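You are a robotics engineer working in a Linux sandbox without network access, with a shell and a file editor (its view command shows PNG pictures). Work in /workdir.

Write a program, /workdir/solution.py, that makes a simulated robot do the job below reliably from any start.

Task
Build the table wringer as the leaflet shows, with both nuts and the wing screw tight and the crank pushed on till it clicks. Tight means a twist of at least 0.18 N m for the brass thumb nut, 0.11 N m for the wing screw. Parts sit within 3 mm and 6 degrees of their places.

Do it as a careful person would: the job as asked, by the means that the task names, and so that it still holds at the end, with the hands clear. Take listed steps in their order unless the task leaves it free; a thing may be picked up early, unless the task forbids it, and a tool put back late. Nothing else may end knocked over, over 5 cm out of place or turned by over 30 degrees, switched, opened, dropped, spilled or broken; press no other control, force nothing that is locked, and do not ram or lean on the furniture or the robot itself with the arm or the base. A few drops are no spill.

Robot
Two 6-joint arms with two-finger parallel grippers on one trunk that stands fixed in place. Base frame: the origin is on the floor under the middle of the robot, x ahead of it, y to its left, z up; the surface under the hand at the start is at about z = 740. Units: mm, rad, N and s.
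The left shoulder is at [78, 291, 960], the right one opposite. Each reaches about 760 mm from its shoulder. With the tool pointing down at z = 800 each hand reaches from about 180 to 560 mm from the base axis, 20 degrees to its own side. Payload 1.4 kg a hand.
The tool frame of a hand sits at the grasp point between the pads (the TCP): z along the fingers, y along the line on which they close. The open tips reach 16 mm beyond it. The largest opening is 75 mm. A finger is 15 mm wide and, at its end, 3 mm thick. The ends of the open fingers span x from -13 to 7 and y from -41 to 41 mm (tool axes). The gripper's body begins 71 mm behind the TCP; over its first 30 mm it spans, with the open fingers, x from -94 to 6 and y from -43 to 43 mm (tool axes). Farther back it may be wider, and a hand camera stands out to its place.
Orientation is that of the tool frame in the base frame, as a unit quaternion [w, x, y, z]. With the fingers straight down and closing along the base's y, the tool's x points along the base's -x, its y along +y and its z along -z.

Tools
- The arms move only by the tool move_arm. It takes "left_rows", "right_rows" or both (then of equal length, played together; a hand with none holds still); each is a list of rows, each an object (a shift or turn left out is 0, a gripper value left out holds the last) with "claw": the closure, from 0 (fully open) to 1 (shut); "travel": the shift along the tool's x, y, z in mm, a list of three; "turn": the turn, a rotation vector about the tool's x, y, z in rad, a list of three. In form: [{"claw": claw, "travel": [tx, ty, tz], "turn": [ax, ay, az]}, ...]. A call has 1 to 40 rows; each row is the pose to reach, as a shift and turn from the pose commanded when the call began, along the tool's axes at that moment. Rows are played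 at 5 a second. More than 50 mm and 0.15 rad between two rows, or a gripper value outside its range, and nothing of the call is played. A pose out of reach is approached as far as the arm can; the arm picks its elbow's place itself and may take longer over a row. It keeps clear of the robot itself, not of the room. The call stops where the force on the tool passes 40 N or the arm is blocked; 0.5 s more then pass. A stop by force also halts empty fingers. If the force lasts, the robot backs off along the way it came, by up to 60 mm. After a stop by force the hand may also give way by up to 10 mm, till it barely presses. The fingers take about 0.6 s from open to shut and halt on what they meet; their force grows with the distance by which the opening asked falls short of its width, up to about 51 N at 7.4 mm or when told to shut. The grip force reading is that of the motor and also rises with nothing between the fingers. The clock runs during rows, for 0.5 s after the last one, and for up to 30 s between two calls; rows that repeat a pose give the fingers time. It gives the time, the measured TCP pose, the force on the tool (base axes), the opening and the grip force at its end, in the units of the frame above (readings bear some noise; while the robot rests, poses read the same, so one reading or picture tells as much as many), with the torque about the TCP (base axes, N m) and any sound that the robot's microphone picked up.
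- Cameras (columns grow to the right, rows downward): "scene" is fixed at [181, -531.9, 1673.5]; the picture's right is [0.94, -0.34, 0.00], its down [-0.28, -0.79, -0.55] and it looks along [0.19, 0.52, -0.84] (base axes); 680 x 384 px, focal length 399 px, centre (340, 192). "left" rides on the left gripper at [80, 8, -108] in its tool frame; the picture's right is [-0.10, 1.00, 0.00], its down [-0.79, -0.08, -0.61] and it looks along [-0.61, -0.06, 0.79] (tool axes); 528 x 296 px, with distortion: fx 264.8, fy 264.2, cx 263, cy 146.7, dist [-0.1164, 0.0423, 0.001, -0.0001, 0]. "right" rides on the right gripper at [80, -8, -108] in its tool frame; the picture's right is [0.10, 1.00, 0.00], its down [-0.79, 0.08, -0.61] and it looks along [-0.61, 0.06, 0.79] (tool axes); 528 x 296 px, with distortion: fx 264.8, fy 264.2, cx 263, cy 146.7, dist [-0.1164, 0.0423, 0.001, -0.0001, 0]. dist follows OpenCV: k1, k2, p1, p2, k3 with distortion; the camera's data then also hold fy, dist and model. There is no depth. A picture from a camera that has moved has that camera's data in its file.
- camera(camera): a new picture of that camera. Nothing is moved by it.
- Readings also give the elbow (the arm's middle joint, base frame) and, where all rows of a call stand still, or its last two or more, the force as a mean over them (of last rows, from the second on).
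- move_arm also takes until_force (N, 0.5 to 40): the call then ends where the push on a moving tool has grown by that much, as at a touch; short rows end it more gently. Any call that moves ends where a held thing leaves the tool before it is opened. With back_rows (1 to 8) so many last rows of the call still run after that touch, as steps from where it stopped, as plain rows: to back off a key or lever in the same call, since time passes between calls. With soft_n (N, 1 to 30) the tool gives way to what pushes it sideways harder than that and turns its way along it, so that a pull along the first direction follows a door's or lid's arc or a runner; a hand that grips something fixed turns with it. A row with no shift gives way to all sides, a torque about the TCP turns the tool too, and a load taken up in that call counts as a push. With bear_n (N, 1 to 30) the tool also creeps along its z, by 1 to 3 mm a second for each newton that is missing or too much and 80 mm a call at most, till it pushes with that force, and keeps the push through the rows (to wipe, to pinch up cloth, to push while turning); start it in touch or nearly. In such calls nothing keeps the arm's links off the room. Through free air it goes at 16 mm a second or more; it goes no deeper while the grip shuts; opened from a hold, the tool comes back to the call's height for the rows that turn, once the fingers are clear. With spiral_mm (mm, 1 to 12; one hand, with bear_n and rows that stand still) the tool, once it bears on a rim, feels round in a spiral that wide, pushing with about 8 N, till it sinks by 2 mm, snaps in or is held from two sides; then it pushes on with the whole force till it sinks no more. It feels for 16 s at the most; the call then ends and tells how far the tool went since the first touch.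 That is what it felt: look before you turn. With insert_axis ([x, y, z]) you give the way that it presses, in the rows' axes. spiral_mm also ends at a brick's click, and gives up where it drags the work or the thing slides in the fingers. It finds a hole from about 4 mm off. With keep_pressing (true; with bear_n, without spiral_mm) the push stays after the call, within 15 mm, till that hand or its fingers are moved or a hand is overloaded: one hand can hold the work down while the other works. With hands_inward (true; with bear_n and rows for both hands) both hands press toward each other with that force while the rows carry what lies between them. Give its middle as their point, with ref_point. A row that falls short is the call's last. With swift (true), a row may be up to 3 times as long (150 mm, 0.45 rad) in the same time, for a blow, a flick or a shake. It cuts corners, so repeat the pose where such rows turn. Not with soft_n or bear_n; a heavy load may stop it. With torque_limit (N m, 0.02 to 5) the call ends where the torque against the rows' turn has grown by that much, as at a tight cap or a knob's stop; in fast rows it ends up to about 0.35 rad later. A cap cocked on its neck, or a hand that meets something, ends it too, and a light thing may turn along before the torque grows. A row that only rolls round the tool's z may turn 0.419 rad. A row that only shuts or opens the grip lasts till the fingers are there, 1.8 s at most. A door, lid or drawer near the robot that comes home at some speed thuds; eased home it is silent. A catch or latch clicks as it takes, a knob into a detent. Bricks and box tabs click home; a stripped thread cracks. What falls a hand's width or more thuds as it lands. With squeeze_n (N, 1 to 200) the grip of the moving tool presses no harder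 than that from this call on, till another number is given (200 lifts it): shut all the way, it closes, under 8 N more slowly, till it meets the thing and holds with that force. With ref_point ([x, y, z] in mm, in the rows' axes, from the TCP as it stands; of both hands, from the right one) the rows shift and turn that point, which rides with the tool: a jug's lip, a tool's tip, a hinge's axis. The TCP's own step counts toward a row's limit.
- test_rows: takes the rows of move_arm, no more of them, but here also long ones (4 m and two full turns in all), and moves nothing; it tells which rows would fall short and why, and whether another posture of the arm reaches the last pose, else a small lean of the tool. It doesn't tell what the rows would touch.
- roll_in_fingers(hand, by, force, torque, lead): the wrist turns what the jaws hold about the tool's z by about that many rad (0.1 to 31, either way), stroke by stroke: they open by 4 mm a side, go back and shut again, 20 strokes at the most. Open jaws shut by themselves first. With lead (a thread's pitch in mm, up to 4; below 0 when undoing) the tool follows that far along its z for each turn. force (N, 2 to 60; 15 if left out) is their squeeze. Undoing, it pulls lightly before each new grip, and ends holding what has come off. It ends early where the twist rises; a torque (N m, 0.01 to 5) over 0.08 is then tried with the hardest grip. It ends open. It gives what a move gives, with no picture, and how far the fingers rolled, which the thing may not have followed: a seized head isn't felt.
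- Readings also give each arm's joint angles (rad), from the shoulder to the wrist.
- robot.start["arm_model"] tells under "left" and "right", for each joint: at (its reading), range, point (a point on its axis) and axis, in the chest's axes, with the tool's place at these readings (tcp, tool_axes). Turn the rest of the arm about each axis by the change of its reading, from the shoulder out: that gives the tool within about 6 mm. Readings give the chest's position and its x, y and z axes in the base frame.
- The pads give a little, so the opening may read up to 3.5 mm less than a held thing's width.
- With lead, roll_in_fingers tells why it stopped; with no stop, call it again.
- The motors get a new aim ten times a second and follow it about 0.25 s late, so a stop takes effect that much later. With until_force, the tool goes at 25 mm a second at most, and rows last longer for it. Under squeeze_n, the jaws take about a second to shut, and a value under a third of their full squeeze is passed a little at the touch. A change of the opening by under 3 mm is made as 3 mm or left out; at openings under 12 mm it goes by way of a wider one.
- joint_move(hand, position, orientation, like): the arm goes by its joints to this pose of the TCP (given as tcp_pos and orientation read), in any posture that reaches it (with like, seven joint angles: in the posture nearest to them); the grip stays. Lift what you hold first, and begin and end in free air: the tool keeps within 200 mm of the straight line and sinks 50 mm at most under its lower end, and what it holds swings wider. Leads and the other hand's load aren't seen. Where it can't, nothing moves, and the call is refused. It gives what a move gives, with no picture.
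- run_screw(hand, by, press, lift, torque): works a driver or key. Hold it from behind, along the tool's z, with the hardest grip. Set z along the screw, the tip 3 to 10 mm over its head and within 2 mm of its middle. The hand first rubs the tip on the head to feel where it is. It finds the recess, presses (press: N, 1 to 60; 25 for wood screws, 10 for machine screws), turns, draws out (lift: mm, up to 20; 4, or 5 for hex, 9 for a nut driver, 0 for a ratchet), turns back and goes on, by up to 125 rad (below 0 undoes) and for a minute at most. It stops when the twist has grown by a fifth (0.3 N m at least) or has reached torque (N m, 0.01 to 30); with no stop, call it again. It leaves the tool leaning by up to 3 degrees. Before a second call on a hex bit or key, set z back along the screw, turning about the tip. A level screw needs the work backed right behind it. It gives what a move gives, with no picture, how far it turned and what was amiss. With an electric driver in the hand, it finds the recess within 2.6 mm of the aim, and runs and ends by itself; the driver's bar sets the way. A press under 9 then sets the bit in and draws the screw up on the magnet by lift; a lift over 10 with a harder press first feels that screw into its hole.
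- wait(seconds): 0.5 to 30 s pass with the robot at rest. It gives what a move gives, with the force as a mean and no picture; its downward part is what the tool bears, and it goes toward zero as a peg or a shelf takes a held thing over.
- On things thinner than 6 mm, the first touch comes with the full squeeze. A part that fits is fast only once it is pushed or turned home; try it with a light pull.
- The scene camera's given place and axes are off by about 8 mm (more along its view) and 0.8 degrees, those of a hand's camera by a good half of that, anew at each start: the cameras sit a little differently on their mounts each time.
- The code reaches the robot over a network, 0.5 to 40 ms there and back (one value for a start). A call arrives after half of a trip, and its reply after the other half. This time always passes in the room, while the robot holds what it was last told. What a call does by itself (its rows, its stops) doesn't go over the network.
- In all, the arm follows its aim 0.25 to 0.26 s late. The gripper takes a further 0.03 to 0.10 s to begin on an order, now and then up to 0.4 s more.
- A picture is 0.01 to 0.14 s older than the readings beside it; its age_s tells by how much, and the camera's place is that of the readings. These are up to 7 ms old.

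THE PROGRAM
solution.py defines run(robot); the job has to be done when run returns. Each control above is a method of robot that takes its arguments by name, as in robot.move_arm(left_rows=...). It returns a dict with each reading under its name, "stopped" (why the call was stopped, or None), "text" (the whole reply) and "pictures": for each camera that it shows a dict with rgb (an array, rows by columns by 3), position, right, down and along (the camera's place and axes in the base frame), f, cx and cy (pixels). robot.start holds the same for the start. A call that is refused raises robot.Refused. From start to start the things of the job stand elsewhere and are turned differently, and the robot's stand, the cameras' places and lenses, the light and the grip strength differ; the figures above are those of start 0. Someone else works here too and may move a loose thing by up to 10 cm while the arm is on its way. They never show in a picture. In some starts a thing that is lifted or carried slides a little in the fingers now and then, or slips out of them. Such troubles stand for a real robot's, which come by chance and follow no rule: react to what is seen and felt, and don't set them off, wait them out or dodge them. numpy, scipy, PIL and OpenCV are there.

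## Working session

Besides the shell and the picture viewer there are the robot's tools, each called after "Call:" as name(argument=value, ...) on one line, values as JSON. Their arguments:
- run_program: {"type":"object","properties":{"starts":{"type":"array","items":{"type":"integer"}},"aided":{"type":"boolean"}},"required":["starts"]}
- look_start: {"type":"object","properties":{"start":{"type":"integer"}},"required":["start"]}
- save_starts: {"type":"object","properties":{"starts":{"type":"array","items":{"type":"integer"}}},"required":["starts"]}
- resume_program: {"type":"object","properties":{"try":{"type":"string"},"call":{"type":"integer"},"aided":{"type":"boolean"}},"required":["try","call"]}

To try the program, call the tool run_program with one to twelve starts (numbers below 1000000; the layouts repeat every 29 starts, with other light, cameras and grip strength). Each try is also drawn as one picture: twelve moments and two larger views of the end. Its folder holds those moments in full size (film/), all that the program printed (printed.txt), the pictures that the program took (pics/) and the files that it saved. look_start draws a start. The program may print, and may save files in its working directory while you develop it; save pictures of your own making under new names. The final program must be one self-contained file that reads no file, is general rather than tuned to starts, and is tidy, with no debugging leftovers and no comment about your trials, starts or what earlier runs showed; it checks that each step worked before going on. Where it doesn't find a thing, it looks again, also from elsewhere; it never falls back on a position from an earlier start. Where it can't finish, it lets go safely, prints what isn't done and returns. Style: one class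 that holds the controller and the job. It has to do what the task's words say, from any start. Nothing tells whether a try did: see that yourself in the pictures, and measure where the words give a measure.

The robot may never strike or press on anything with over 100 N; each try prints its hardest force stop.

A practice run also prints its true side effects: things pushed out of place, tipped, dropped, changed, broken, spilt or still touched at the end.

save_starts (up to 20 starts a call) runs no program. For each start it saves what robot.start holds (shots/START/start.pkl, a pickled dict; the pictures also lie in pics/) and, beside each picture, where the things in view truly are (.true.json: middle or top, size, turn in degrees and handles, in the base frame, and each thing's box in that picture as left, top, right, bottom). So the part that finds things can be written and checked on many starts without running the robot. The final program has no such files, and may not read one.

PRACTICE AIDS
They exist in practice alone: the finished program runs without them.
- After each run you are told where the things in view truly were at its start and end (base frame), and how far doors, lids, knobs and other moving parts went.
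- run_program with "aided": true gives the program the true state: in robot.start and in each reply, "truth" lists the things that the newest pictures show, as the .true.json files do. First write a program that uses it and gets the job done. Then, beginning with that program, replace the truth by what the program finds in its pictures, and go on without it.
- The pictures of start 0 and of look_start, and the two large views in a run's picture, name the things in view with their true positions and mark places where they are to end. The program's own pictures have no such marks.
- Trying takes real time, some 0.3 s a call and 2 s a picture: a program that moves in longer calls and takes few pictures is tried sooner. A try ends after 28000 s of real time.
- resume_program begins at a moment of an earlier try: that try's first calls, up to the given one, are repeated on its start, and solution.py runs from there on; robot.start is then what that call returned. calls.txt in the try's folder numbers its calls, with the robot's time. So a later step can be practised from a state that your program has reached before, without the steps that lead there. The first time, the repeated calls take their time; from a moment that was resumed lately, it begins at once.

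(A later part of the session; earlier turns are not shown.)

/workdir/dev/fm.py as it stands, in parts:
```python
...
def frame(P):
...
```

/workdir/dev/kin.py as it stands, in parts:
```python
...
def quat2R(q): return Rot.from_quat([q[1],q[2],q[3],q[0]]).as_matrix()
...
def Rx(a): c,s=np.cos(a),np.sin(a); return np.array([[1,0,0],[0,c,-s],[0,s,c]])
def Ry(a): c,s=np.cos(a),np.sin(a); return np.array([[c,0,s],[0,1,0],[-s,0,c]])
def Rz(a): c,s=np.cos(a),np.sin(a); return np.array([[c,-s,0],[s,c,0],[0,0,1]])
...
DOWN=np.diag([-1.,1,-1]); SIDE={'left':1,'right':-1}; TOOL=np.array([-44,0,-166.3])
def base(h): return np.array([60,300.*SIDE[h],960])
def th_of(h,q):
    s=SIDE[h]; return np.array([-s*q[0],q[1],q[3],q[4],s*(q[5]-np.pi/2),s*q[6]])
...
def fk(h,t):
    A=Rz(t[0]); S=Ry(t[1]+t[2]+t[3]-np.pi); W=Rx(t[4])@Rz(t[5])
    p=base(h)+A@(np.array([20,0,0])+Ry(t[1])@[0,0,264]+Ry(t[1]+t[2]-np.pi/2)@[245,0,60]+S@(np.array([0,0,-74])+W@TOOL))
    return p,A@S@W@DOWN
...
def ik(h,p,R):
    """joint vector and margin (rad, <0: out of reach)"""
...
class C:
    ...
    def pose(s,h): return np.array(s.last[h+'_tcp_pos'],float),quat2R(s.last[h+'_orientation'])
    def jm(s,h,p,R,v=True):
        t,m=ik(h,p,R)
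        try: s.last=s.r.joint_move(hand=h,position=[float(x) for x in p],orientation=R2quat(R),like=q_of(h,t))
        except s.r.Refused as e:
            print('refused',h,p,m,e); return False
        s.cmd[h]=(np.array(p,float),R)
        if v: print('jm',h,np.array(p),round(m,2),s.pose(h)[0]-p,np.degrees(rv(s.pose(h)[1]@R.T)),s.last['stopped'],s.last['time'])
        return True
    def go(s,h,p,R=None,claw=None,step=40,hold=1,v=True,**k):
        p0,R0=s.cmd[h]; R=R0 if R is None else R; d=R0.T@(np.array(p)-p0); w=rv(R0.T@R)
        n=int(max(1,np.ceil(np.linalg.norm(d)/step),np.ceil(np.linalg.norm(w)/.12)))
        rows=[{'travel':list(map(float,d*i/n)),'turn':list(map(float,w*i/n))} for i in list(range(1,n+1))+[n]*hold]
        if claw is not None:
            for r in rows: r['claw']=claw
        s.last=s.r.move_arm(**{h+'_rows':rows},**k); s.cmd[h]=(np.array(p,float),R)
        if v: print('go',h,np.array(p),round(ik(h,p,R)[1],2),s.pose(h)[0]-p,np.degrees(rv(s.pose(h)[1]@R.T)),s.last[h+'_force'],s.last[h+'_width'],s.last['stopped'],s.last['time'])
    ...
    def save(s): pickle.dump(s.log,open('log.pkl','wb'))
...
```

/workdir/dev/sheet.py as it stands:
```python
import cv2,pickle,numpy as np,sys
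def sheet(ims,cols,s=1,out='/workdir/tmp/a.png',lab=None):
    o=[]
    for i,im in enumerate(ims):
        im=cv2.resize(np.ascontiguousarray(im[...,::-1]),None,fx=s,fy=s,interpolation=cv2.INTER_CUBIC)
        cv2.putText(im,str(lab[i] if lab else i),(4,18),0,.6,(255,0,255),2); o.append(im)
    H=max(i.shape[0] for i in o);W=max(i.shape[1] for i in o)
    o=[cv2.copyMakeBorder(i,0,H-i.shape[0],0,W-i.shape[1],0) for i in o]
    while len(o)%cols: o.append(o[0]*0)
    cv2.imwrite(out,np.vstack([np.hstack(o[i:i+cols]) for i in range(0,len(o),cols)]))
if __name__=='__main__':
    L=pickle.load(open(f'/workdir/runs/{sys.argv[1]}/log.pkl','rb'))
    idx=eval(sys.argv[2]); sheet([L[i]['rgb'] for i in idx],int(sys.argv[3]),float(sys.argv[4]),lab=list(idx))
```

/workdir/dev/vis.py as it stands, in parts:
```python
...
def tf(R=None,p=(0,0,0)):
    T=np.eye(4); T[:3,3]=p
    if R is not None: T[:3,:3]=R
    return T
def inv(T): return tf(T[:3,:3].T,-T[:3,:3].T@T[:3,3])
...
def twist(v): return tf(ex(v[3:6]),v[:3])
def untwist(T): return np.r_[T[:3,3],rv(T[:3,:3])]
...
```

View /workdir/tmp/b.png

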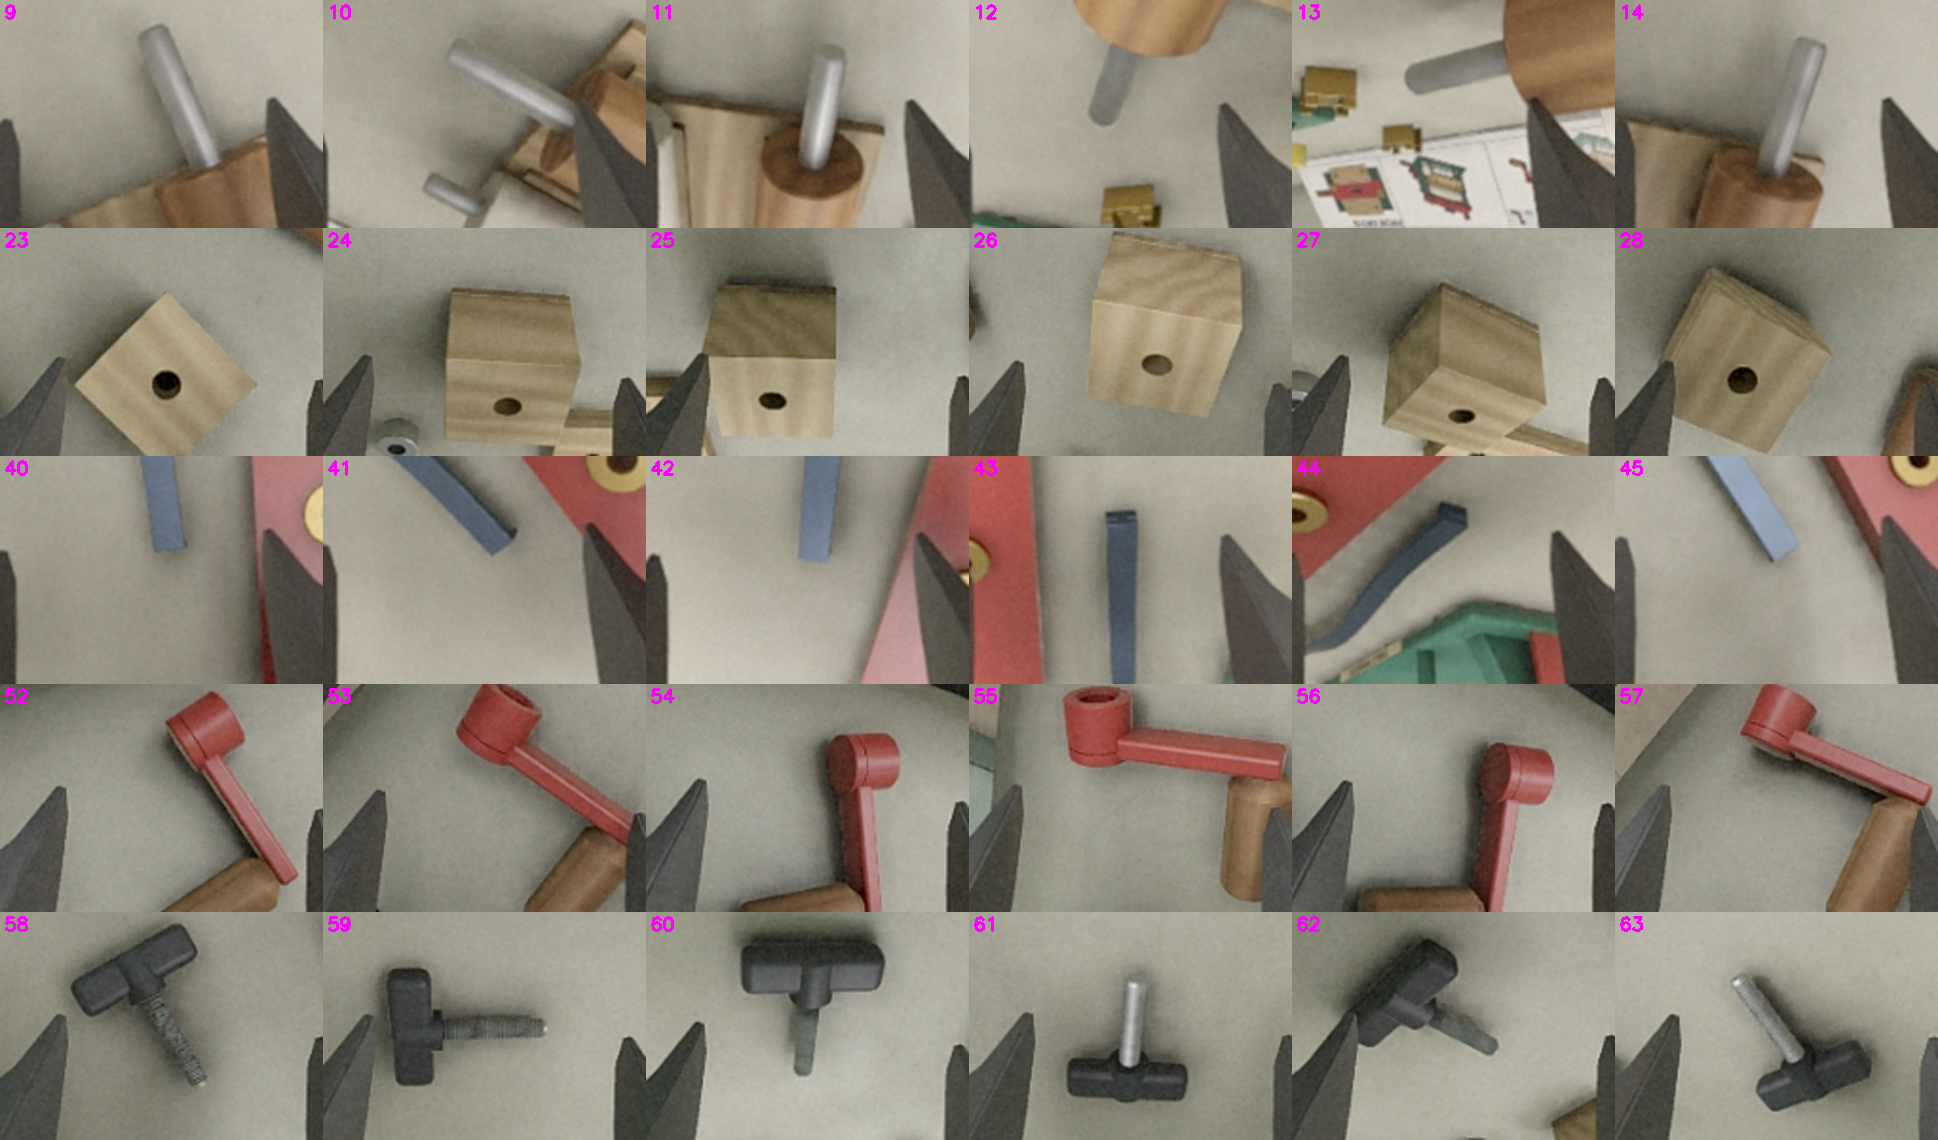

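View /workdir/tmp/a.png

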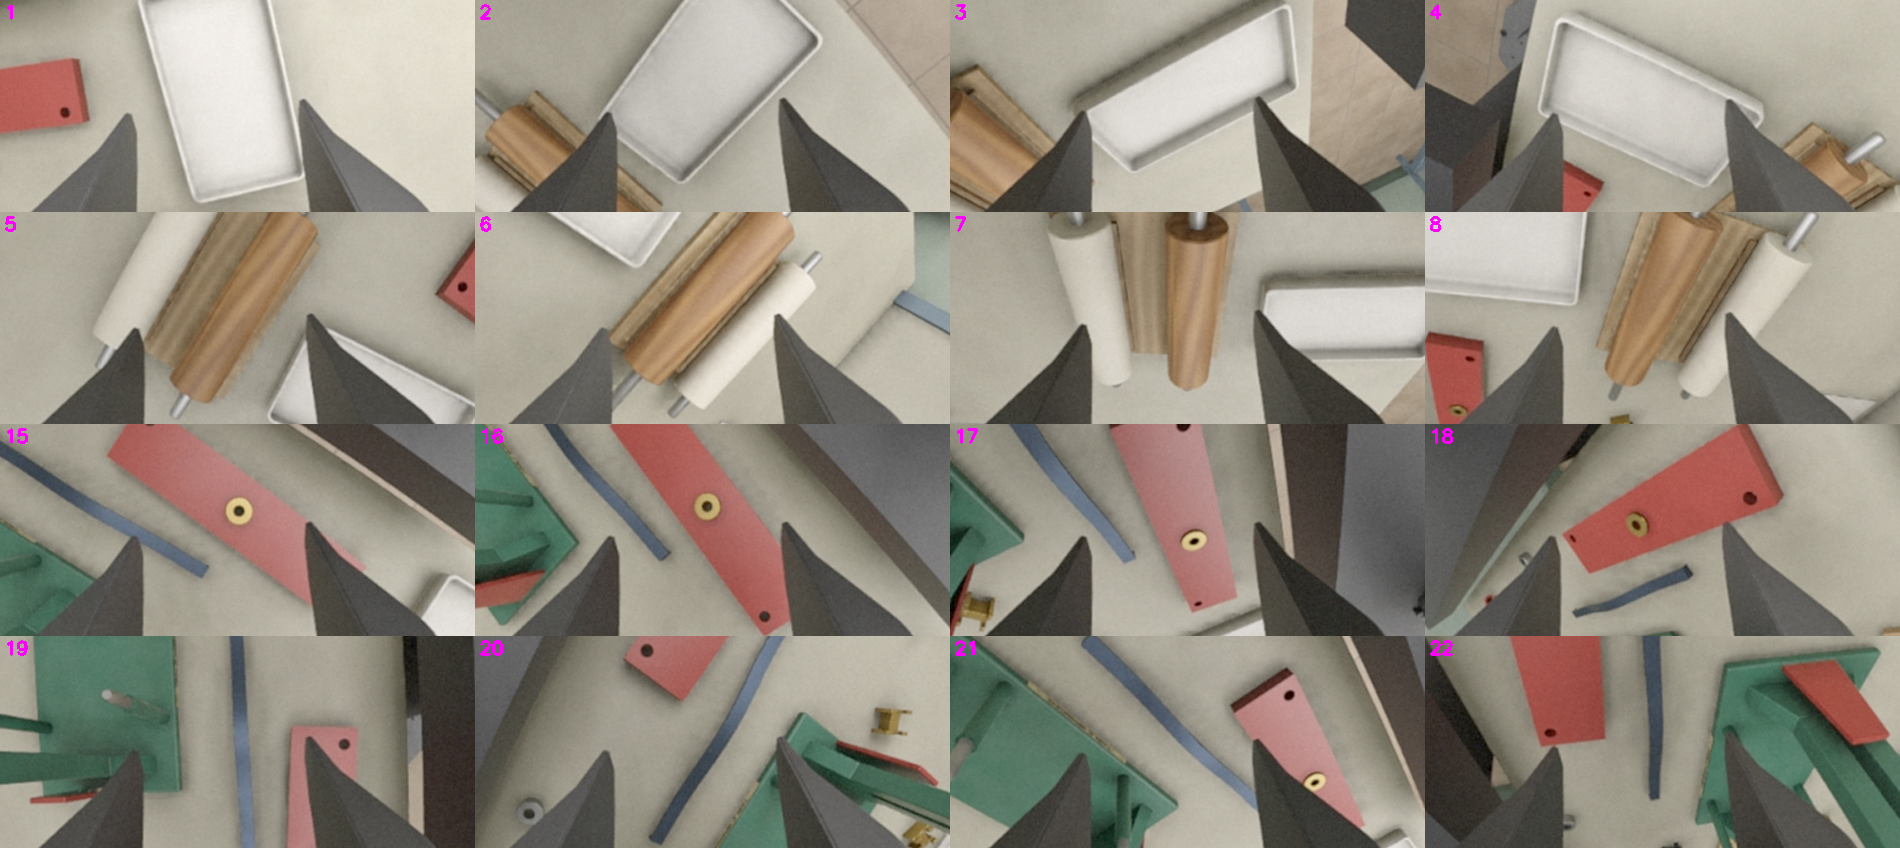

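```bash
cd /workdir/dev; cat > cal0.py <<'E'
from vis import *
from fm import *
from scipy.optimize import least_squares
FP,obs=pickle.load(open('/workdir/tmp/fobs.pkl','rb'))
def chain(h,t):
    """joint points, axes, and link frames"""
    A=Rz(t[0]); p1=base(h); p2=p1+A@[20,0,0]; R2=A@Ry(t[1]); p3=p2+R2@[0,0,264]; R3=A@Ry(t[1]+t[2]-np.pi/2); p4=p3+R3@[245,0,60]
    R4=A@Ry(t[1]+t[2]+t[3]-np.pi); p5=p4+R4@[0,0,-74]; R5=R4@Rx(t[4]); R6=R5@Rz(t[5]); y=A[:,1]
    return [p1,p2,p3,p4,p5,p5],[A[:,2],y,y,y,R4[:,0],R5[:,2]],[R2,R3,R4,R5,R6]
def grav(h,t):
    P,A,(R2,R3,R4,R5,R6)=chain(h,t)
    ms=[(1.3,P[1]+R2@[0,0,140],1),(1.0,P[2]+R3@[130,0,50],2),(.45,P[3]+R4@[10,0,-55],3),(.4,P[4]+R5@[0,0,-20],4),(.7,P[4]+R6@[-10,0,-90],5)]
    return np.array([sum(np.cross(c-P[j],[0,0,-9.81e-3*m])@A[j] for m,c,k in ms if k>=j) for j in range(6)])
D=[]
for i,(pic,T) in enumerate(obs):
    p=pic.raw;h=p['cam'];r=p['read']; Tr=tf(quat2R(r[h+'_orientation']),r[h+'_tcp_pos']); t=ik(h,Tr[:3,3],Tr[:3,:3])[0]
    D.append(dict(run=i//26,h=h,t=t,C=inv(T),F=pic.F@tf(None,[5,0,0]),mount=inv(Tr)@pic.T,Tp=pic.T,g=grav(h,t),tq=th_of(h,r[h+'_joint angles'])))
print(np.abs([d['t']-d['tq'] for d in D]).max(0))
for run in (0,1):
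  for h in SIDE:
    S=[d for d in D if d['run']==run and d['h']==h]; m=np.array([untwist(inv(S[0]['mount'])@d['mount']) for d in S]); print(run,h,'mount var',m.std(0)*[1,1,1,57,57,57])
    e=np.array([untwist(inv(d['Tp'])@d['F']@d['C']) for d in S])*[1,1,1,57.3,57.3,57.3]; print(' raw',e.mean(0),e.std(0))
def res(x,mode):
    out=[]
    for d in D:
        k=d['run']*2+(d['h']=='left'); y=x[8+k*24:8+k*24+24]; C=d['C'].copy(); C[:3,3]*=1+x[0]/100; C[2,3]+=x[1]
        t=d['t']+(y[:6]+(mode>0)*y[12:18]*d['g']+(mode>1)*y[18:24]*np.tanh(d['g']/.1))/57.3
        p,R=fk(d['h'],t); F=d['F']@tf(Rz(x[2+3*d['run']]/57.3),[x[3+3*d['run']],x[4+3*d['run']],0])
        e=untwist(inv(tf(R,p)@d['mount']@twist(y[6:12]/[1,1,1,57.3,57.3,57.3]))@F@C); out.append(e*[1,1,1,57.3*3,57.3*3,57.3*3])
    return np.r_[np.ravel(out),x[2:8]*2,x[8:]*np.tile([.3]*6+[.3,.3,.3,2,2,2]+[.5]*12,4)]
if __name__=='__main__':
  for mode in (0,1,2):
    r=least_squares(res,np.zeros(8+96),args=(mode,),loss='soft_l1',max_nfev=12); e=r.fun[:len(D)*6].reshape(-1,6)/[1,1,1,3,3,3]
    print('mode',mode,'rms',e.std(0),r.x[:8]); print(r.x[8:].reshape(4,24)[:,:12+6*mode])
E
time python3 cal0.py
```

```text
[0.   0.   0.   0.01 0.   0.  ]
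0 left mount var [0.34 0.4  0.25 0.08 0.05 0.04]
 raw [-4.03  8.99 -4.01 -1.46  1.65 -1.23] [6.05 4.5  2.41 1.02 1.47 1.05]
0 right mount var [0.54 0.41 0.38 0.08 0.04 0.05]
 raw [-0.59 -3.2  -2.87  1.31 -0.19  0.92] [3.43 5.   4.77 0.9  1.37 0.9 ]
1 left mount var [0.29 0.18 0.22 0.05 0.03 0.04]
 raw [ 0.71 -7.56  4.22  0.27  0.35 -0.66] [2.63 3.55 2.85 0.27 0.33 0.33]
1 right mount var [0.51 0.2  0.18 0.05 0.03 0.06]
 raw [ 1.51 -1.52  1.01 -0.87 -0.47  0.06] [4.4  2.35 2.64 0.61 0.73 0.45]
mode 0 rms [1.25 1.92 0.92 0.19 0.22 0.16] [ 0.13  5.69 -1.23  6.07  0.33  0.5   0.4   1.05]
[[-1.28  0.16 -0.42  2.62 -0.08 -0.03  1.2  -0.36 -3.44  0.06  0.16  0.05]
 [-0.51 -1.29  1.24 -2.55 -0.95  2.68  2.96 12.42 -4.42  0.03  0.05 -0.17]
 [ 0.49 -0.83  0.89 -1.12 -0.75 -0.75 -0.1   2.82 -0.86 -0.37  0.02  0.04]
 [ 0.37 -0.25  0.17  0.78  0.08  0.34  1.33 -3.46  3.82 -0.03  0.15  0.03]]
mode 1 rms [1.22 1.85 0.75 0.19 0.18 0.18] [ 0.22  4.95 -1.    5.   -0.12  0.45  0.23  0.42]
[[-1.25 -0.03 -0.73  2.51  0.36  0.13  1.14 -0.83 -3.3   0.13  0.1   0.01  0.    0.04  0.04  0.17  1.25 -0.49]
 [-0.2  -2.07  1.18 -2.31 -1.4   2.69  2.61 12.21 -3.57  0.14  0.03 -0.12 -0.    0.06  0.07 -0.01  1.51  2.05]
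 [ 0.39 -1.36  0.72 -1.26 -0.56 -0.7  -0.13  2.57 -0.69 -0.34  0.    0.03  0.    0.09  0.05  0.09  0.56 -0.82]
 [ 0.29  0.15 -0.44  0.62  0.43  0.36  1.66 -3.58  3.66 -0.11  0.17  0.03  0.   -0.05  0.1   0.01 -0.93 -0.72]]
mode 2 rms [1.39 1.81 0.86 0.23 0.19 0.22] [-0.01  3.5  -0.76  2.29  0.17  0.48  0.9   0.36]
[[-1.05  0.27 -0.54  1.23  0.34 -0.02  0.67 -1.92 -1.48  0.1   0.21 -0.12 -0.    0.01  0.06  0.23  0.79 -0.03  0.    0.22 -0.46  1.06  0.14 -0.18]
 [ 0.43 -1.5   0.77 -2.06 -1.76  1.59  1.11 10.65 -1.5   0.09  0.46 -0.71 -0.    0.12  0.09  0.44  1.77  0.09  0.   -1.28  0.61 -0.36  0.18  0.87]
 [ 0.44 -0.61  0.38 -0.85 -0.53 -0.63 -0.07  1.93  0.46 -0.37 -0.06  0.08 -0.    0.08  0.07  0.13  0.21 -0.03  0.   -0.51  0.32 -0.71  0.17 -0.1 ]
 [ 0.24  0.14 -0.4   0.11  0.58  0.06  1.28 -3.23  3.42 -0.06  0.41 -0.3   0.   -0.04  0.24 -0.13 -0.56 -0.05  0.    0.1  -0.34 -0.08 -0.28 -0.28]]
real	0m18.446s
user	0m21.580s
sys	0m0.200s
```

```bash
cd /workdir/dev; cat > cal1.py <<'E'
from cal0 import *
M=frame({**FP,'st':213.5,'s2':2.5})
for d,(pic,T) in zip(D,obs):
    T,q,H,E=fit(pic,M,T,reaches=(3,2)); d['C']=inv(T); d['S']=np.linalg.inv(H); d['q']=q
    mt=np.mean([untwist(inv(d['mount'])@e['mount']) for e in D if e['h']==d['h'] and e['run']==d['run']],0); d['m0']=d['mount']@twist(mt)
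    Tr=d['Tp']@inv(d['m0']); d['t2']=ik(d['h'],Tr[:3,3],Tr[:3,:3])[0]
print('vis sd',np.median([np.sqrt(np.diag(d['S'])) for d in D],0)*[1,1,1,57,57,57])
def pred(d,x,mode,dq=0):
    k=d['run']*2+(d['h']=='left'); y=x[8+k*24:8+k*24+24]; C=d['C'].copy(); C[:3,3]*=1+x[0]/100; C[2,3]+=x[1]
    t=d['t2']+(y[:6]+(mode>0)*y[12:18]*d['g']+(mode>1)*y[18:24]*np.tanh(d['g']/.1))/57.3+dq
    p,R=fk(d['h'],t); F=d['F']@tf(Rz(x[2+3*d['run']]/57.3),[x[3+3*d['run']],x[4+3*d['run']],0])
    return untwist(C@inv(tf(R,p)@d['m0']@twist(y[6:12]/[1,1,1,57.3,57.3,57.3]))@F)
for d in D:
    z=np.zeros(104); J=np.array([(pred(d,z,0,np.eye(6)[i]*1e-4)-pred(d,z,0))/1e-4 for i in range(6)]).T; d['J']=J
    d['W']=np.linalg.cholesky(np.linalg.inv(4*d['S']+J@J.T*(.12/57.3)**2)).T
def res(x,mode): return np.r_[np.ravel([d['W']@pred(d,x,mode) for d in D]),x[2:8]*2,x[8:]*np.tile([.5]*6+[.3,.3,.3,3,3,3]+[.5]*12,4)]
for mode in (0,1,2):
    x=np.zeros(104)
    for it in range(4):
        r=res(x,mode); J=np.array([(res(x+np.eye(104)[i]*1e-3,mode)-r)/1e-3 for i in range(104)]).T; w=1/np.sqrt(1+(r/3)**2) if it else np.ones(len(r)); x-=np.linalg.lstsq(J*w[:,None],r*w,rcond=None)[0]
    e=np.array([pred(d,x,mode) for d in D])*[1,1,1,57.3,57.3,57.3]
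    print('mode',mode,'chi',res(x,mode)[:312].std(),'rms',e.std(0),x[:8]); print(x[8:].reshape(4,24)[:,:12+6*mode])
E
time python3 cal1.py | tail -17
```

```text
 raw [ 1.51 -1.52  1.01 -0.87 -0.47  0.06] [4.4  2.35 2.64 0.61 0.73 0.45]
vis sd [0.28 0.17 0.16 0.08 0.07 0.05]
mode 0 chi 1.1330404300605192 rms [0.96 1.1  2.09 0.15 0.18 0.19] [ 0.    5.53 -1.37  7.67  0.18  0.54  0.49  1.42]
[[-1.27  0.19 -0.24  2.49 -0.11 -0.08  0.97  0.32 -4.37 -0.06  0.11  0.06]
 [-1.01 -1.17  1.18 -2.8  -0.76  3.03  3.42 12.49 -4.98  0.1   0.04 -0.14]
 [ 0.57 -0.67  0.82 -1.16 -0.77 -0.81 -0.01  3.08 -1.55 -0.42  0.02  0.04]
 [ 0.52 -0.45  0.19  0.94 -0.    0.33  1.4  -3.86  4.96  0.02  0.14  0.06]]
mode 1 chi 1.0550559525674184 rms [0.94 0.92 1.94 0.14 0.14 0.18] [ 0.08  5.11 -1.3   7.39  0.04  0.49  0.43  0.87]
[[-1.26  0.01 -0.85  2.26  0.09 -0.04  0.78  0.27 -4.63 -0.02  0.05  0.02 -0.    0.03  0.12  0.19  0.57 -0.17]
 [-0.83 -1.59  1.03 -2.84 -1.06  2.95  3.03 12.   -4.87  0.14  0.05 -0.12 -0.    0.06  0.04  0.2   0.71  1.4 ]
 [ 0.54 -1.11  0.37 -1.51 -0.82 -0.81 -0.23  3.02 -1.62 -0.44 -0.02  0.02  0.    0.08  0.09  0.29 -0.22 -0.95]
 [ 0.35 -0.14 -0.44  0.8   0.32  0.42  1.81 -3.75  4.34 -0.05  0.16  0.06 -0.   -0.03  0.11 -0.1  -0.71 -0.12]]
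mode 2 chi 1.0295415538701298 rms [0.94 0.83 1.89 0.16 0.14 0.19] [ 0.08  5.18 -1.33  7.49  0.1   0.47  0.41  0.77]
[[-1.25 -0.01 -0.41  1.12  0.1  -0.07  0.78  0.3  -4.68 -0.02  0.05  0.03  0.    0.04  0.11  0.2  -0.1  -0.12 -0.   -0.01 -0.41  1.12  0.26 -0.03]
 [-0.81 -0.81  0.39 -2.62 -1.08  2.88  3.04 11.94 -4.7   0.12  0.03 -0.13 -0.    0.07  0.08  0.27  0.71  0.19  0.   -0.81  0.39 -0.26  0.02  0.46]
 [ 0.55 -0.55  0.19 -0.77 -0.84 -0.83 -0.26  3.06 -1.65 -0.44 -0.03  0.01 -0.    0.08  0.09  0.3  -0.46 -0.15  0.   -0.55  0.19 -0.77  0.09 -0.14]
 [ 0.35 -0.1  -0.32  1.08  0.37  0.37  1.9  -3.96  4.41 -0.07  0.17  0.07 -0.   -0.01  0.14  0.13 -0.61  0.    0.   -0.1  -0.32 -0.37 -0.1   0.04]]
real	0m8.468s
user	0m9.746s
sys	0m0.108s
```

```bash
cd /workdir/dev; python3 - <<'E'
s=open('cal1.py').read()
s=s.replace("+(mode>1)*y[18:24]*np.tanh(d['g']/.1)","").replace("(mode>0)*y[12:18]*d['g']","(mode>1)*y[18:24]*d['g']")
s=s.replace("inv(tf(R,p)@d['m0']","inv(tf(None,base(d['h']))@twist(y[12:18]/[1,1,1,57.3,57.3,57.3]*[1,1,1,mode>0,mode>0,0])@tf(R,p-base(d['h']))@d['m0']").replace("[.5]*12,4)","[.1]*3+[1]*3+[.5]*6,4)").replace("[:,:12+6*mode]","[:,:18+6*(mode>1)]").replace("x[2:8]*2","x[1]*.5,x[2:8]*3")
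open('cal1.py','w').write(s)
E
time python3 cal1.py | tail -15
```

```text
mode 0 chi 1.0058106799030415 rms [0.86 1.16 1.69 0.15 0.18 0.18] [ 0.62  0.36 -0.09  0.    0.    0.05  0.   -0.  ]
[[  0.21   0.34  -0.44   2.47  -0.19  -0.24   1.23  -0.02  -4.94  -0.05   0.09   0.05   7.23  -2.72  -3.86  -0.    -0.    -0.  ]
 [  0.14  -0.47   0.37  -2.76  -0.79   3.19   2.51   9.88  -2.35   0.16   0.07  -0.09 -10.65   4.73  -2.67  -0.    -0.    -0.  ]
 [  0.16   0.07   0.34  -1.39  -0.83  -0.85   0.12   1.19  -0.01  -0.42   0.02   0.04  -5.2   -2.08  -0.84   0.     0.     0.  ]
 [ -0.04  -0.69   0.36   0.98   0.04   0.38   1.68  -2.62   2.22   0.01   0.15   0.06   4.64   2.02  -5.34   0.     0.     0.  ]]
mode 1 chi 0.9087825383241098 rms [0.74 1.13 1.65 0.14 0.12 0.16] [ 0.48  0.53 -0.09  0.    0.    0.04  0.    0.  ]
[[  0.21   0.39  -0.35   2.51  -0.05  -0.36   1.11  -0.02  -4.81  -0.07   0.09   0.05   7.95  -2.5   -4.44  -0.09  -0.3    0.  ]
 [  0.1   -0.21   0.35  -2.78  -0.84   3.31   2.6    9.83  -2.18   0.15   0.07  -0.1  -10.62   4.8   -3.05   0.11  -0.32   0.  ]
 [  0.2    0.46   0.56  -1.28  -0.57  -1.13  -0.35   1.56  -0.33  -0.49   0.02   0.06  -3.46  -1.34  -2.7    0.04  -0.94  -0.  ]
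 [ -0.1    0.08   0.38   0.92   0.18   0.42   1.96  -1.9    1.44   0.01   0.13   0.03   4.92   1.2   -6.7   -0.08  -0.81   0.  ]]
mode 2 chi 0.803615409499548 rms [0.7  0.55 1.72 0.08 0.09 0.11] [ 0.59  0.65 -0.09  0.    0.    0.05 -0.    0.  ]
[[  0.1    0.3   -0.43   2.26   0.34  -0.34   1.12  -0.19  -5.05   0.01   0.03   0.     8.42  -2.22  -4.62   0.07  -0.73  -0.     0.     0.05   0.03   0.38   1.09   1.32]
 [  0.18  -0.22   0.37  -2.92  -1.18   3.29   2.25   9.46  -2.21   0.18   0.08  -0.08 -10.07   5.05  -2.67   0.1   -0.65   0.    -0.     0.03   0.01   0.34   0.95   0.49]
 [  0.07   0.25   0.52  -1.43  -0.23  -1.07  -0.29   1.52  -0.72  -0.42  -0.02   0.03  -3.21  -0.82  -3.15   0.21  -1.32   0.     0.     0.07   0.02   0.31   0.97   1.41]
 [ -0.03   0.24   0.21   0.85  -0.09   0.37   1.96  -2.1    1.22   0.06   0.14   0.04   5.13   1.21  -6.15  -0.09  -1.11  -0.     0.     0.02   0.04   0.16   0.78   0.35]]
real	0m9.178s
user	0m10.495s
sys	0m0.103s
```

```bash
cd /workdir
cat > solution.py <<'E'
import sys; sys.path.insert(0,'/workdir/dev')
from kin import *
def run(robot):
    c=C(robot); out=open('out.txt','w')
    P=np.array([330,-130,1000.])
    c.jm('right',[330,-330,990],DOWN,v=False)
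    # left camera looks along -y
    R=Rz(-np.pi/2)@Ry(-1.2)@DOWN
    best=None
    c.jm('left',[400,50,1050],Rz(-1.2)@Ry(-1.7)@DOWN)
    for a in (0,.8,1.57,-.8,-1.2):
        c.jm('right',[400,-130,960],Rz(a)@DOWN); c.pic('left','grip'); 
    c.jm('right',[400,-130,960],Rz(1.57)@DOWN); c.go('right',[400,-130,960],claw=1,hold=4); c.pic('left','shut');c.pic('right','shut')
    c.jm('right',[400,-130,960],Rz(0)@DOWN);c.pic('left','shut')
    for cl in (.8,.6,.4,.2,0): c.go('right',[400,-130,960],claw=cl,hold=3,v=False); c.pic('right','w'); print(cl,c.last['right_width'],c.last['right_grasp_force'])
    sys.stdout,old=out,sys.stdout
    p=np.array([400,-250,900.]); c.go('right',p)
    for ax in range(3):
        for d in (.5,.5,.5,.5,1,1,2,-.5,-.5,-.5,-.5,-1,-1,-2,-5,5,-10,10):
            p=p+np.eye(3)[ax]*d; c.go('right',p,hold=0)
    c.last=robot.wait(seconds=2);print(c.pose('right')[0]-p)
    sys.stdout=old; out.close()
    c.save()
E
```

```text
(no output)
```

Call:
run_program(starts=[8])

```text
start 8: the program ran to its end; ended at 66 s after 84 calls; force stops 0; side effects: none; picture: runs/009_start8/film.png
truly, at the start (base frame, mm): wringer frame middle [570.0, 263.0, 849.0], turned 98.0 degrees; drip pan middle [329.0, 612.0, 750.0], turned 84.0 degrees; bronze bearing middle [277.0, 335.0, 751.0], turned -21.0 degrees; pressure block middle [441.0, 133.0, 753.0], turned -21.0 degrees; bronze bearing middle [258.0, 278.0, 751.0], turned -148.0 degrees; pressure block middle [401.0, 288.0, 753.0], turned 154.0 degrees; wooden roller middle [481.0, 576.0, 770.0], turned -17.0 degrees; top roller middle [563.0, 562.0, 770.0], turned 163.0 degrees; leaf spring middle [349.0, 204.0, 750.0], turned -92.0 degrees; top beam middle [296.0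, 105.0, 750.0], turned -91.0 degrees; steel collar middle [483.0, -173.0, 746.0], turned 168.0 degrees; feed board middle [486.0, 9.0, 746.0], turned -102.0 degrees; cloth guide middle [393.0, -192.0, 751.0], turned 175.0 degrees; steel collar middle [326.0, -49.0, 746.0], turned -108.0 degrees; feed board middle [583.0, -24.0, 746.0], turned 101.0 degrees; cloth guide middle [346.0, -189.0, 751.0], turned -128.0 degrees
truly, at the end (base frame, mm): wringer frame middle [570.0, 263.0, 849.0], turned 98.0 degrees; drip pan middle [329.0, 612.0, 750.0], turned 84.0 degrees; bronze bearing middle [277.0, 335.0, 751.0], turned -21.0 degrees; pressure block middle [441.0, 133.0, 753.0], turned -21.0 degrees; bronze bearing middle [258.0, 278.0, 751.0], turned -148.0 degrees; pressure block middle [401.0, 288.0, 753.0], turned 154.0 degrees; wooden roller middle [481.0, 576.0, 770.0], turned -17.0 degrees; top roller middle [563.0, 562.0, 770.0], turned 163.0 degrees; leaf spring middle [349.0, 204.0, 750.0], turned -92.0 degrees; top beam middle [296.0, 105.0, 750.0], turned -91.0 degrees; steel collar middle [483.0, -173.0, 746.0], turned 168.0 degrees; feed board middle [486.0, 9.0, 746.0], turned -102.0 degrees; cloth guide middle [393.0, -192.0, 751.0], turned 175.0 degrees; steel collar middle [326.0, -49.0, 746.0], turned -108.0 degrees; feed board middle [583.0, -24.0, 746.0], turned 101.0 degrees; cloth guide middle [346.0, -189.0, 751.0], turned -128.0 degrees
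jm left [ 400   50 1050] 0.37 [  3.7   1.7 -10.2] [0.74 3.72 1.42] None 3.0
jm right [ 400 -130  960] 0.12 [ 2.9 -0.4  0.3] [ 0.57 -1.03  2.18] None 4.1
jm right [ 400 -130  960] 0.11 [-0.9  2.1  0.2] [ 0.24 -0.27 -3.38] None 5.1
jm right [ 400 -130  960] 0.16 [-4.4 -1.5 -1.8] [-0.24  0.73 -3.28] None 6.1
jm right [ 400 -130  960] 0.18 [-3.3 -1.1 -1.4] [-0.03  0.51  3.28] None 7.6
jm right [ 400 -130  960] 0.21 [-4.   0.  -1.3] [-0.31  0.77  2.68] None 8.6
jm right [ 400 -130  960] 0.16 [-1.9  1.1  0.8] [ 0.4  -0.41 -3.2 ] None 10.2
go right [ 400 -130  960] 0.16 [0.8 0.7 1.3] [ 0.32 -0.16 -0.44] [-2.1, -1.9, 0.3] 0.0 None 12.2
jm right [ 400 -130  960] 0.12 [ 0.9 -1.2  1.1] [ 0.34 -0.57  3.67] None 13.5
0.8 15.0 0.1
0.6 29.9 0.1
0.4 45.1 0.1
0.2 60.0 0.2
0 75.0 0.0
```

```bash
cd /workdir; cut -c10- runs/009_start8/out.txt | sed 's/  */ /g; s/75.[0-9] None//' | head -56; python3 dev/sheet.py 009_start8 "[0,1,2,3,5,7,6,8,9]" 3 1.2
```

```text
[ 400. -250. 900.] 0.42 [-1. -0.7 0.3] [-0.23 0.57 -0.69] [7.6, 1.1, 0.5]  23.8
[ 400.5 -250. 900. ] 0.42 [-1. -0.2 0.2] [-0.11 0.46 -0.46] [0.5, -0.3, -0.8]  24.5
[ 401. -250. 900.] 0.42 [-0.2 -0.4 0.7] [-0.11 0.34 -0.46] [-2.3, -1.0, -2.2]  25.4
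[ 401.5 -250. 900. ] 0.42 [-0.7 -0.4 0.7] [-0.11 0.34 -0.46] [4.4, -0.5, -1.0]  26.1
[ 402. -250. 900.] 0.42 [-0.2 -0.7 1.1] [-0.11 0.11 -0.46] [-6.2, 0.2, -0.6]  26.9
[ 403. -250. 900.] 0.42 [-0.2 -0.3 1.9] [-0.11 0. -0.34] [-7.3, -1.6, -1.3]  27.6
[ 404. -250. 900.] 0.42 [-0.6 -0.8 1.4] [-0.11 0. -0.46] [-8.5, -0.8, -0.5]  28.3
[ 406. -250. 900.] 0.41 [-0.8 -0.6 0.9] [-0.11 -0.11 -0.46] [-6.7, -1.4, -1.4]  29.1
[ 405.5 -250. 900. ] 0.41 [-0.3 -0.8 1. ] [-0.11 -0.11 -0.46] [-5.7, -0.1, -1.2]  29.8
[ 405. -250. 900.] 0.41 [ 0.3 -1. 0.9] [-0.11 -0.11 -0.34] [-2.6, 0.4, 0.5]  30.5
[ 404.5 -250. 900. ] 0.41 [ 0.8 -1. 0.9] [-0.11 -0.11 -0.34] [-2.9, 0.2, 0.6]  31.3
[ 404. -250. 900.] 0.42 [ 0.7 -1.6 0.7] [-0.11 0. -0.34] [2.9, 0.9, 1.5]  32.0
[ 403. -250. 900.] 0.42 [ 0.8 -1.2 0. ] [-0.11 0.11 -0.34] [4.2, 0.5, 2.1]  32.7
[ 402. -250. 900.] 0.42 [ 0.5 -0.8 -0.6] [-0.11 0.34 -0.34] [7.0, 0.0, 0.3]  33.5
[ 400. -250. 900.] 0.42 [ 0.8 -0.7 -1. ] [-0.11 0.46 -0.23] [7.9, 0.7, 0.3]  34.2
[ 395. -250. 900.] 0.43 [ 0.7 -1.3 -0.9] [-0.23 0.57 -0.23] [7.9, 0.9, 0.4]  34.9
[ 400. -250. 900.] 0.42 [ 0.9 -1.6 0.7] [-0.11 -0.23 -0.34] [-8.7, -0.7, -0.8]  35.7
[ 390. -250. 900.] 0.44 [-0.7 -1.6 -1. ] [-0.23 0.69 -0.23] [8.7, 0.6, -0.2]  36.4
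[ 400. -250. 900.] 0.42 [ 0.9 -1.1 0.9] [ 0. -0.46 -0.34] [-7.6, -1.6, -0.7]  37.1
[ 400. -249.5 900. ] 0.42 [ 1. -0.5 0.4] [ 0. -0.34 -0.23] [-7.7, -1.2, -1.2]  37.9
[ 400. -249. 900.] 0.42 [ 1. -1. 0.4] [ 0. -0.34 -0.23] [-7.8, -0.8, -0.8]  38.6
[ 400. -248.5 900. ] 0.42 [ 1.3 -0.4 0.1] [ 0. -0.34 0. ] [-7.8, 0.0, -1.2]  39.4
[ 400. -248. 900.] 0.42 [ 1.4 -1. 0.3] [ 0. -0.34 0. ] [-7.5, -1.4, -2.2]  40.1
[ 400. -247. 900.] 0.42 [ 2.1 -1. 0.6] [ 0. -0.46 0.23] [-8.0, -2.9, -1.3]  40.8
[ 400. -246. 900.] 0.42 [ 1.3 -1.7 0.4] [ 0. -0.34 0.23] [1.9, -0.1, 1.8]  41.6
[ 400. -244. 900.] 0.42 [-0.1 -1.4 -0.3] [ 0. -0.11 0.46] [3.3, 0.1, 1.4]  42.3
[ 400. -244.5 900. ] 0.42 [-0.1 -0.8 -0.4] [-0.11 0. 0.46] [-6.3, -1.3, -1.4]  43.0
[ 400. -245. 900.] 0.42 [ 0. -0.9 -0.2] [-0.11 -0.11 0.34] [-1.4, -0.7, 0.8]  43.8
[ 400. -245.5 900. ] 0.42 [ 0. -0.4 -0.2] [-0.11 -0.11 0.34] [-1.6, -0.1, -0.3]  44.5
[ 400. -246. 900.] 0.42 [ 0. 0.1 -0.2] [-0.11 -0.11 0.34] [-0.8, -0.7, -0.1]  45.2
[ 400. -247. 900.] 0.42 [ 0.1 -0.1 -0.4] [-0.11 0. 0.11] [-5.2, 0.6, -0.9]  46.0
[ 400. -248. 900.] 0.42 [ 0.2 -0.1 -0.5] [-0.11 0. 0. ] [-6.6, -0.2, -1.2]  46.7
[ 400. -250. 900.] 0.42 [0.9 1.2 0.2] [ 0. -0.23 -0.11] [-5.8, -0.2, -2.1]  47.5
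[ 400. -255. 900.] 0.42 [1.7 1. 0.3] [ 0. -0.23 -0.46] [1.4, 0.9, 0.3]  48.3
[ 400. -250. 900.] 0.42 [ 1.3 -0.6 0.3] [ 0. -0.23 0.11] [-0.5, -0.7, -0.7]  49.0
[ 400. -260. 900.] 0.42 [-0.3 0.3 -0.2] [-0.11 0.11 -0.57] [7.6, 1.1, 0.6]  49.8
[ 400. -250. 900.] 0.42 [-0.3 -1.8 0. ] [-0.11 0. 0.46] [-5.1, -1.4, -0.8]  50.5
[ 400. -250. 900.5] 0.42 [-0.3 -1.4 -0.6] [-0.11 0. 0.34] [-4.5, -1.2, -1.2]  51.2
[ 400. -250. 901.] 0.42 [ 1.6 -0.7 0.4] [ 0. -0.34 0.23] [-6.7, -2.1, -0.9]  52.0
[ 400. -250. 901.5] 0.42 [ 1.8 -0.9 0.4] [ 0. -0.34 0.23] [-7.7, -1.0, -1.2]  52.7
[ 400. -250. 902.] 0.42 [ 1.8 -1.1 0.3] [ 0. -0.46 0.34] [-7.9, -1.3, -0.9]  53.4
[ 400. -250. 903.] 0.41 [ 1.1 -0.9 0. ] [ 0. -0.23 0.34] [-1.4, -0.5, -0.9]  54.3
[ 400. -250. 904.] 0.41 [ 1.4 -1.3 -0.4] [ 0. -0.34 0.23] [2.4, -0.6, 1.0]  55.0
[ 400. -250. 906.] 0.4 [ 0.8 -1.1 -1.9] [-0.11 -0.11 0.34] [-2.5, 0.4, -3.4]  55.9
[ 400. -250. 905.5] 0.4 [ 1. -1.2 -0.7] [ 0. -0.11 0.34] [-3.9, -0.5, -3.2]  56.6
[ 400. -250. 905.] 0.4 [-0.2 -1.2 -1.2] [-0.11 0. 0.34] [7.5, -0.4, 0.1]  57.3
[ 400. -250. 904.5] 0.41 [-0.2 -1.2 -0.7] [-0.11 0. 0.34] [6.2, 1.4, 0.4]  58.1
[ 400. -250. 904.] 0.41 [-0.3 -1.2 -0.2] [-0.11 0. 0.34] [6.2, -0.3, -0.4]  58.8
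[ 400. -250. 903.] 0.41 [-2. -1.1 -0.4] [-0.11 0.46 0.34] [7.1, 0.5, 0.2]  59.5
[ 400. -250. 902.] 0.42 [-2. -0.8 0.2] [-0.11 0.34 0.34] [5.9, -0.5, 0.8]  60.3
[ 400. -250. 900.] 0.42 [-1. -1. 1.3] [-0.11 0.23 0.34] [1.9, -0.3, 2.0]  61.0
[ 400. -250. 895.] 0.44 [-1.2 -1.3 2.1] [-0.11 0.11 0.34] [-0.3, -0.1, 2.4]  61.7
[ 400. -250. 900.] 0.42 [ 0.5 -0.4 -1.1] [ 0. -0.23 0.23] [-4.1, -1.5, -1.5]  62.5
[ 400. -250. 890.] 0.46 [-1.3 -1.6 2.2] [-0.11 0.23 0.23] [-0.3, -0.3, 3.0]  63.2
[ 400. -250. 900.] 0.42 [ 0.2 -1.1 -3.8] [-0.11 0. 0.23] [0.5, 0.1, -3.3]  64.0
1 -3.2]
```

View /workdir/tmp/a.png

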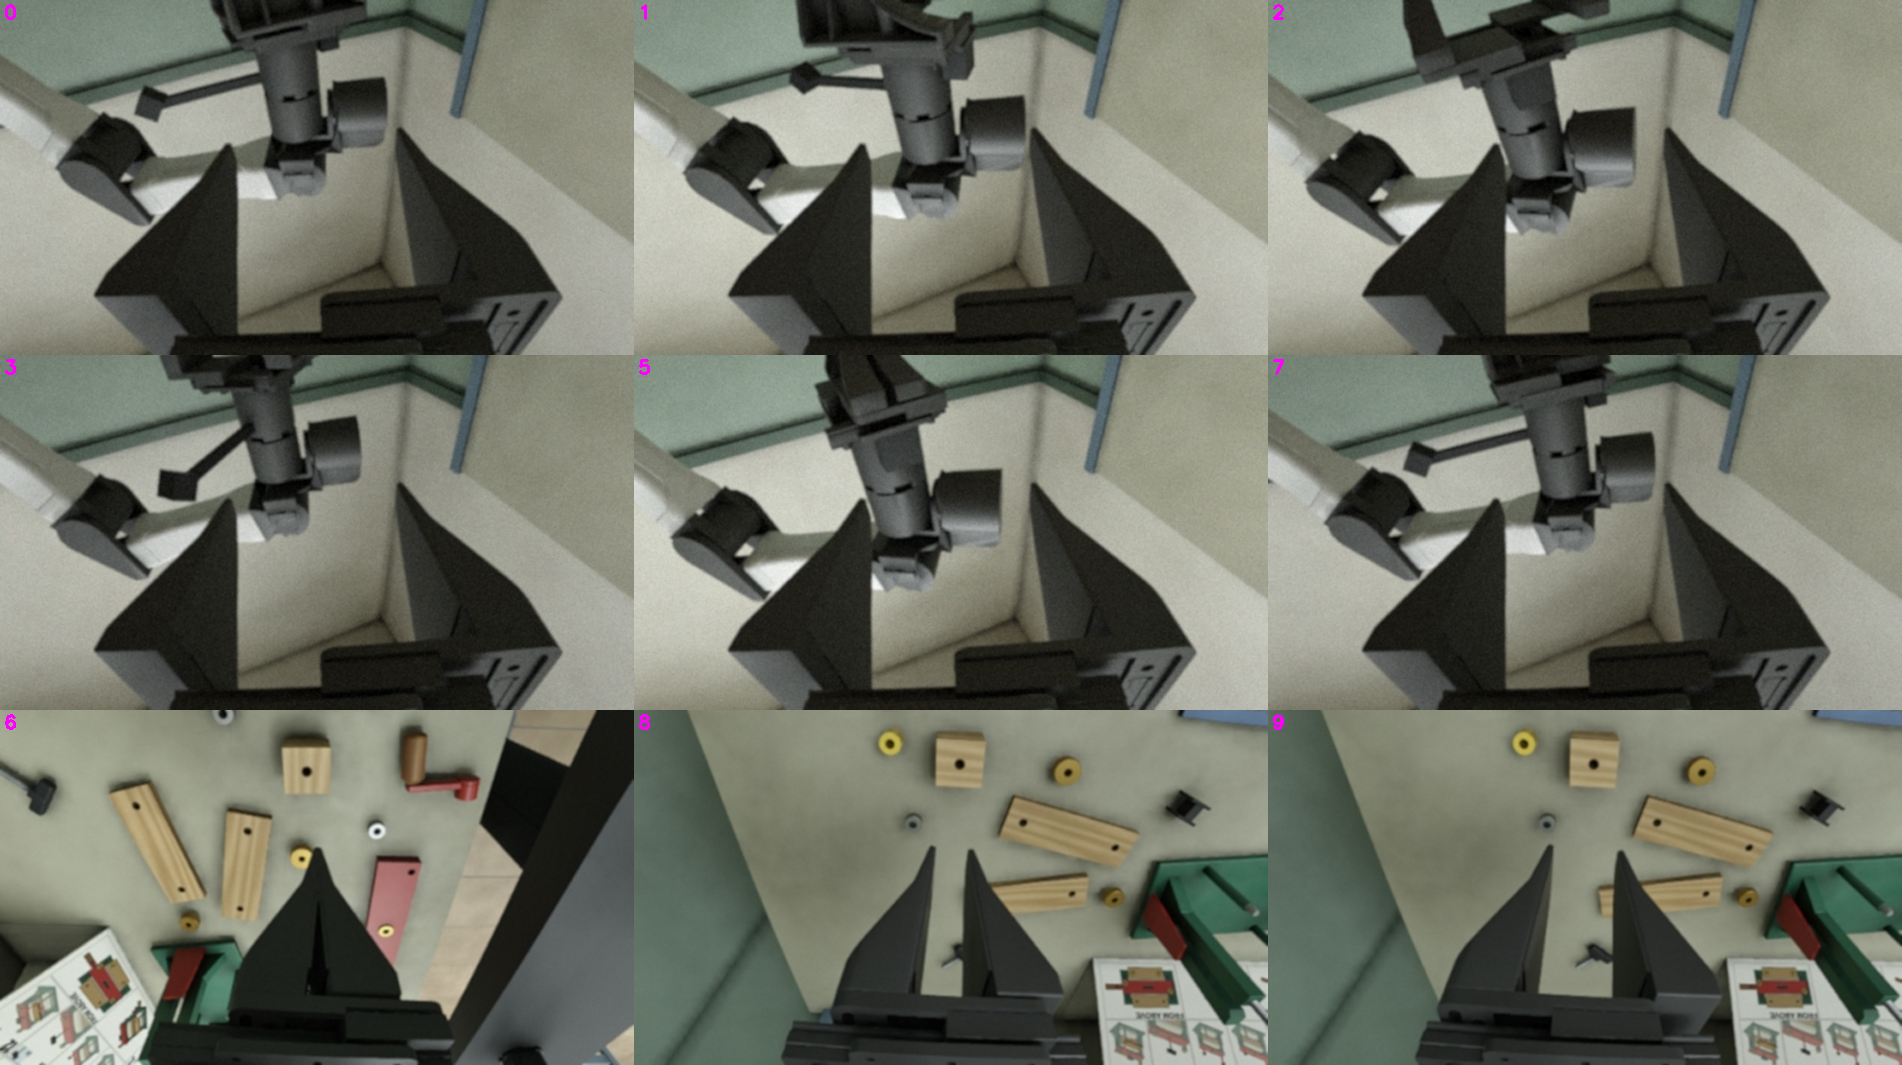

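```bash
cd /workdir; cat > solution.py <<'E'
import sys; sys.path.insert(0,'/workdir/dev')
from kin import *
def run(robot):
    c=C(robot)
    c.jm('right',[330,-330,990],DOWN,v=False)
    c.jm('left',[390,40,990],Rz(-1.35)@Ry(-1.45)@DOWN,v=False)
    for cl in (0,.6):
      for a in (0,.8,1.57,2.1,-.8,-1.4):
        c.jm('right',[400,-110,960],Rz(a)@DOWN,v=False);c.go('right',[400,-110,960],claw=cl,hold=3,v=False); c.pic('left','grip');
    c.jm('right',[400,-70,1000],Rz(1.3)@Ry(-1.4)@DOWN,v=False);c.pic('left','grip')
    c.go('right',[400,-70,1000],claw=0,hold=3,v=False);c.pic('left','grip')
    c.save()
E
```

```text
(no output)
```

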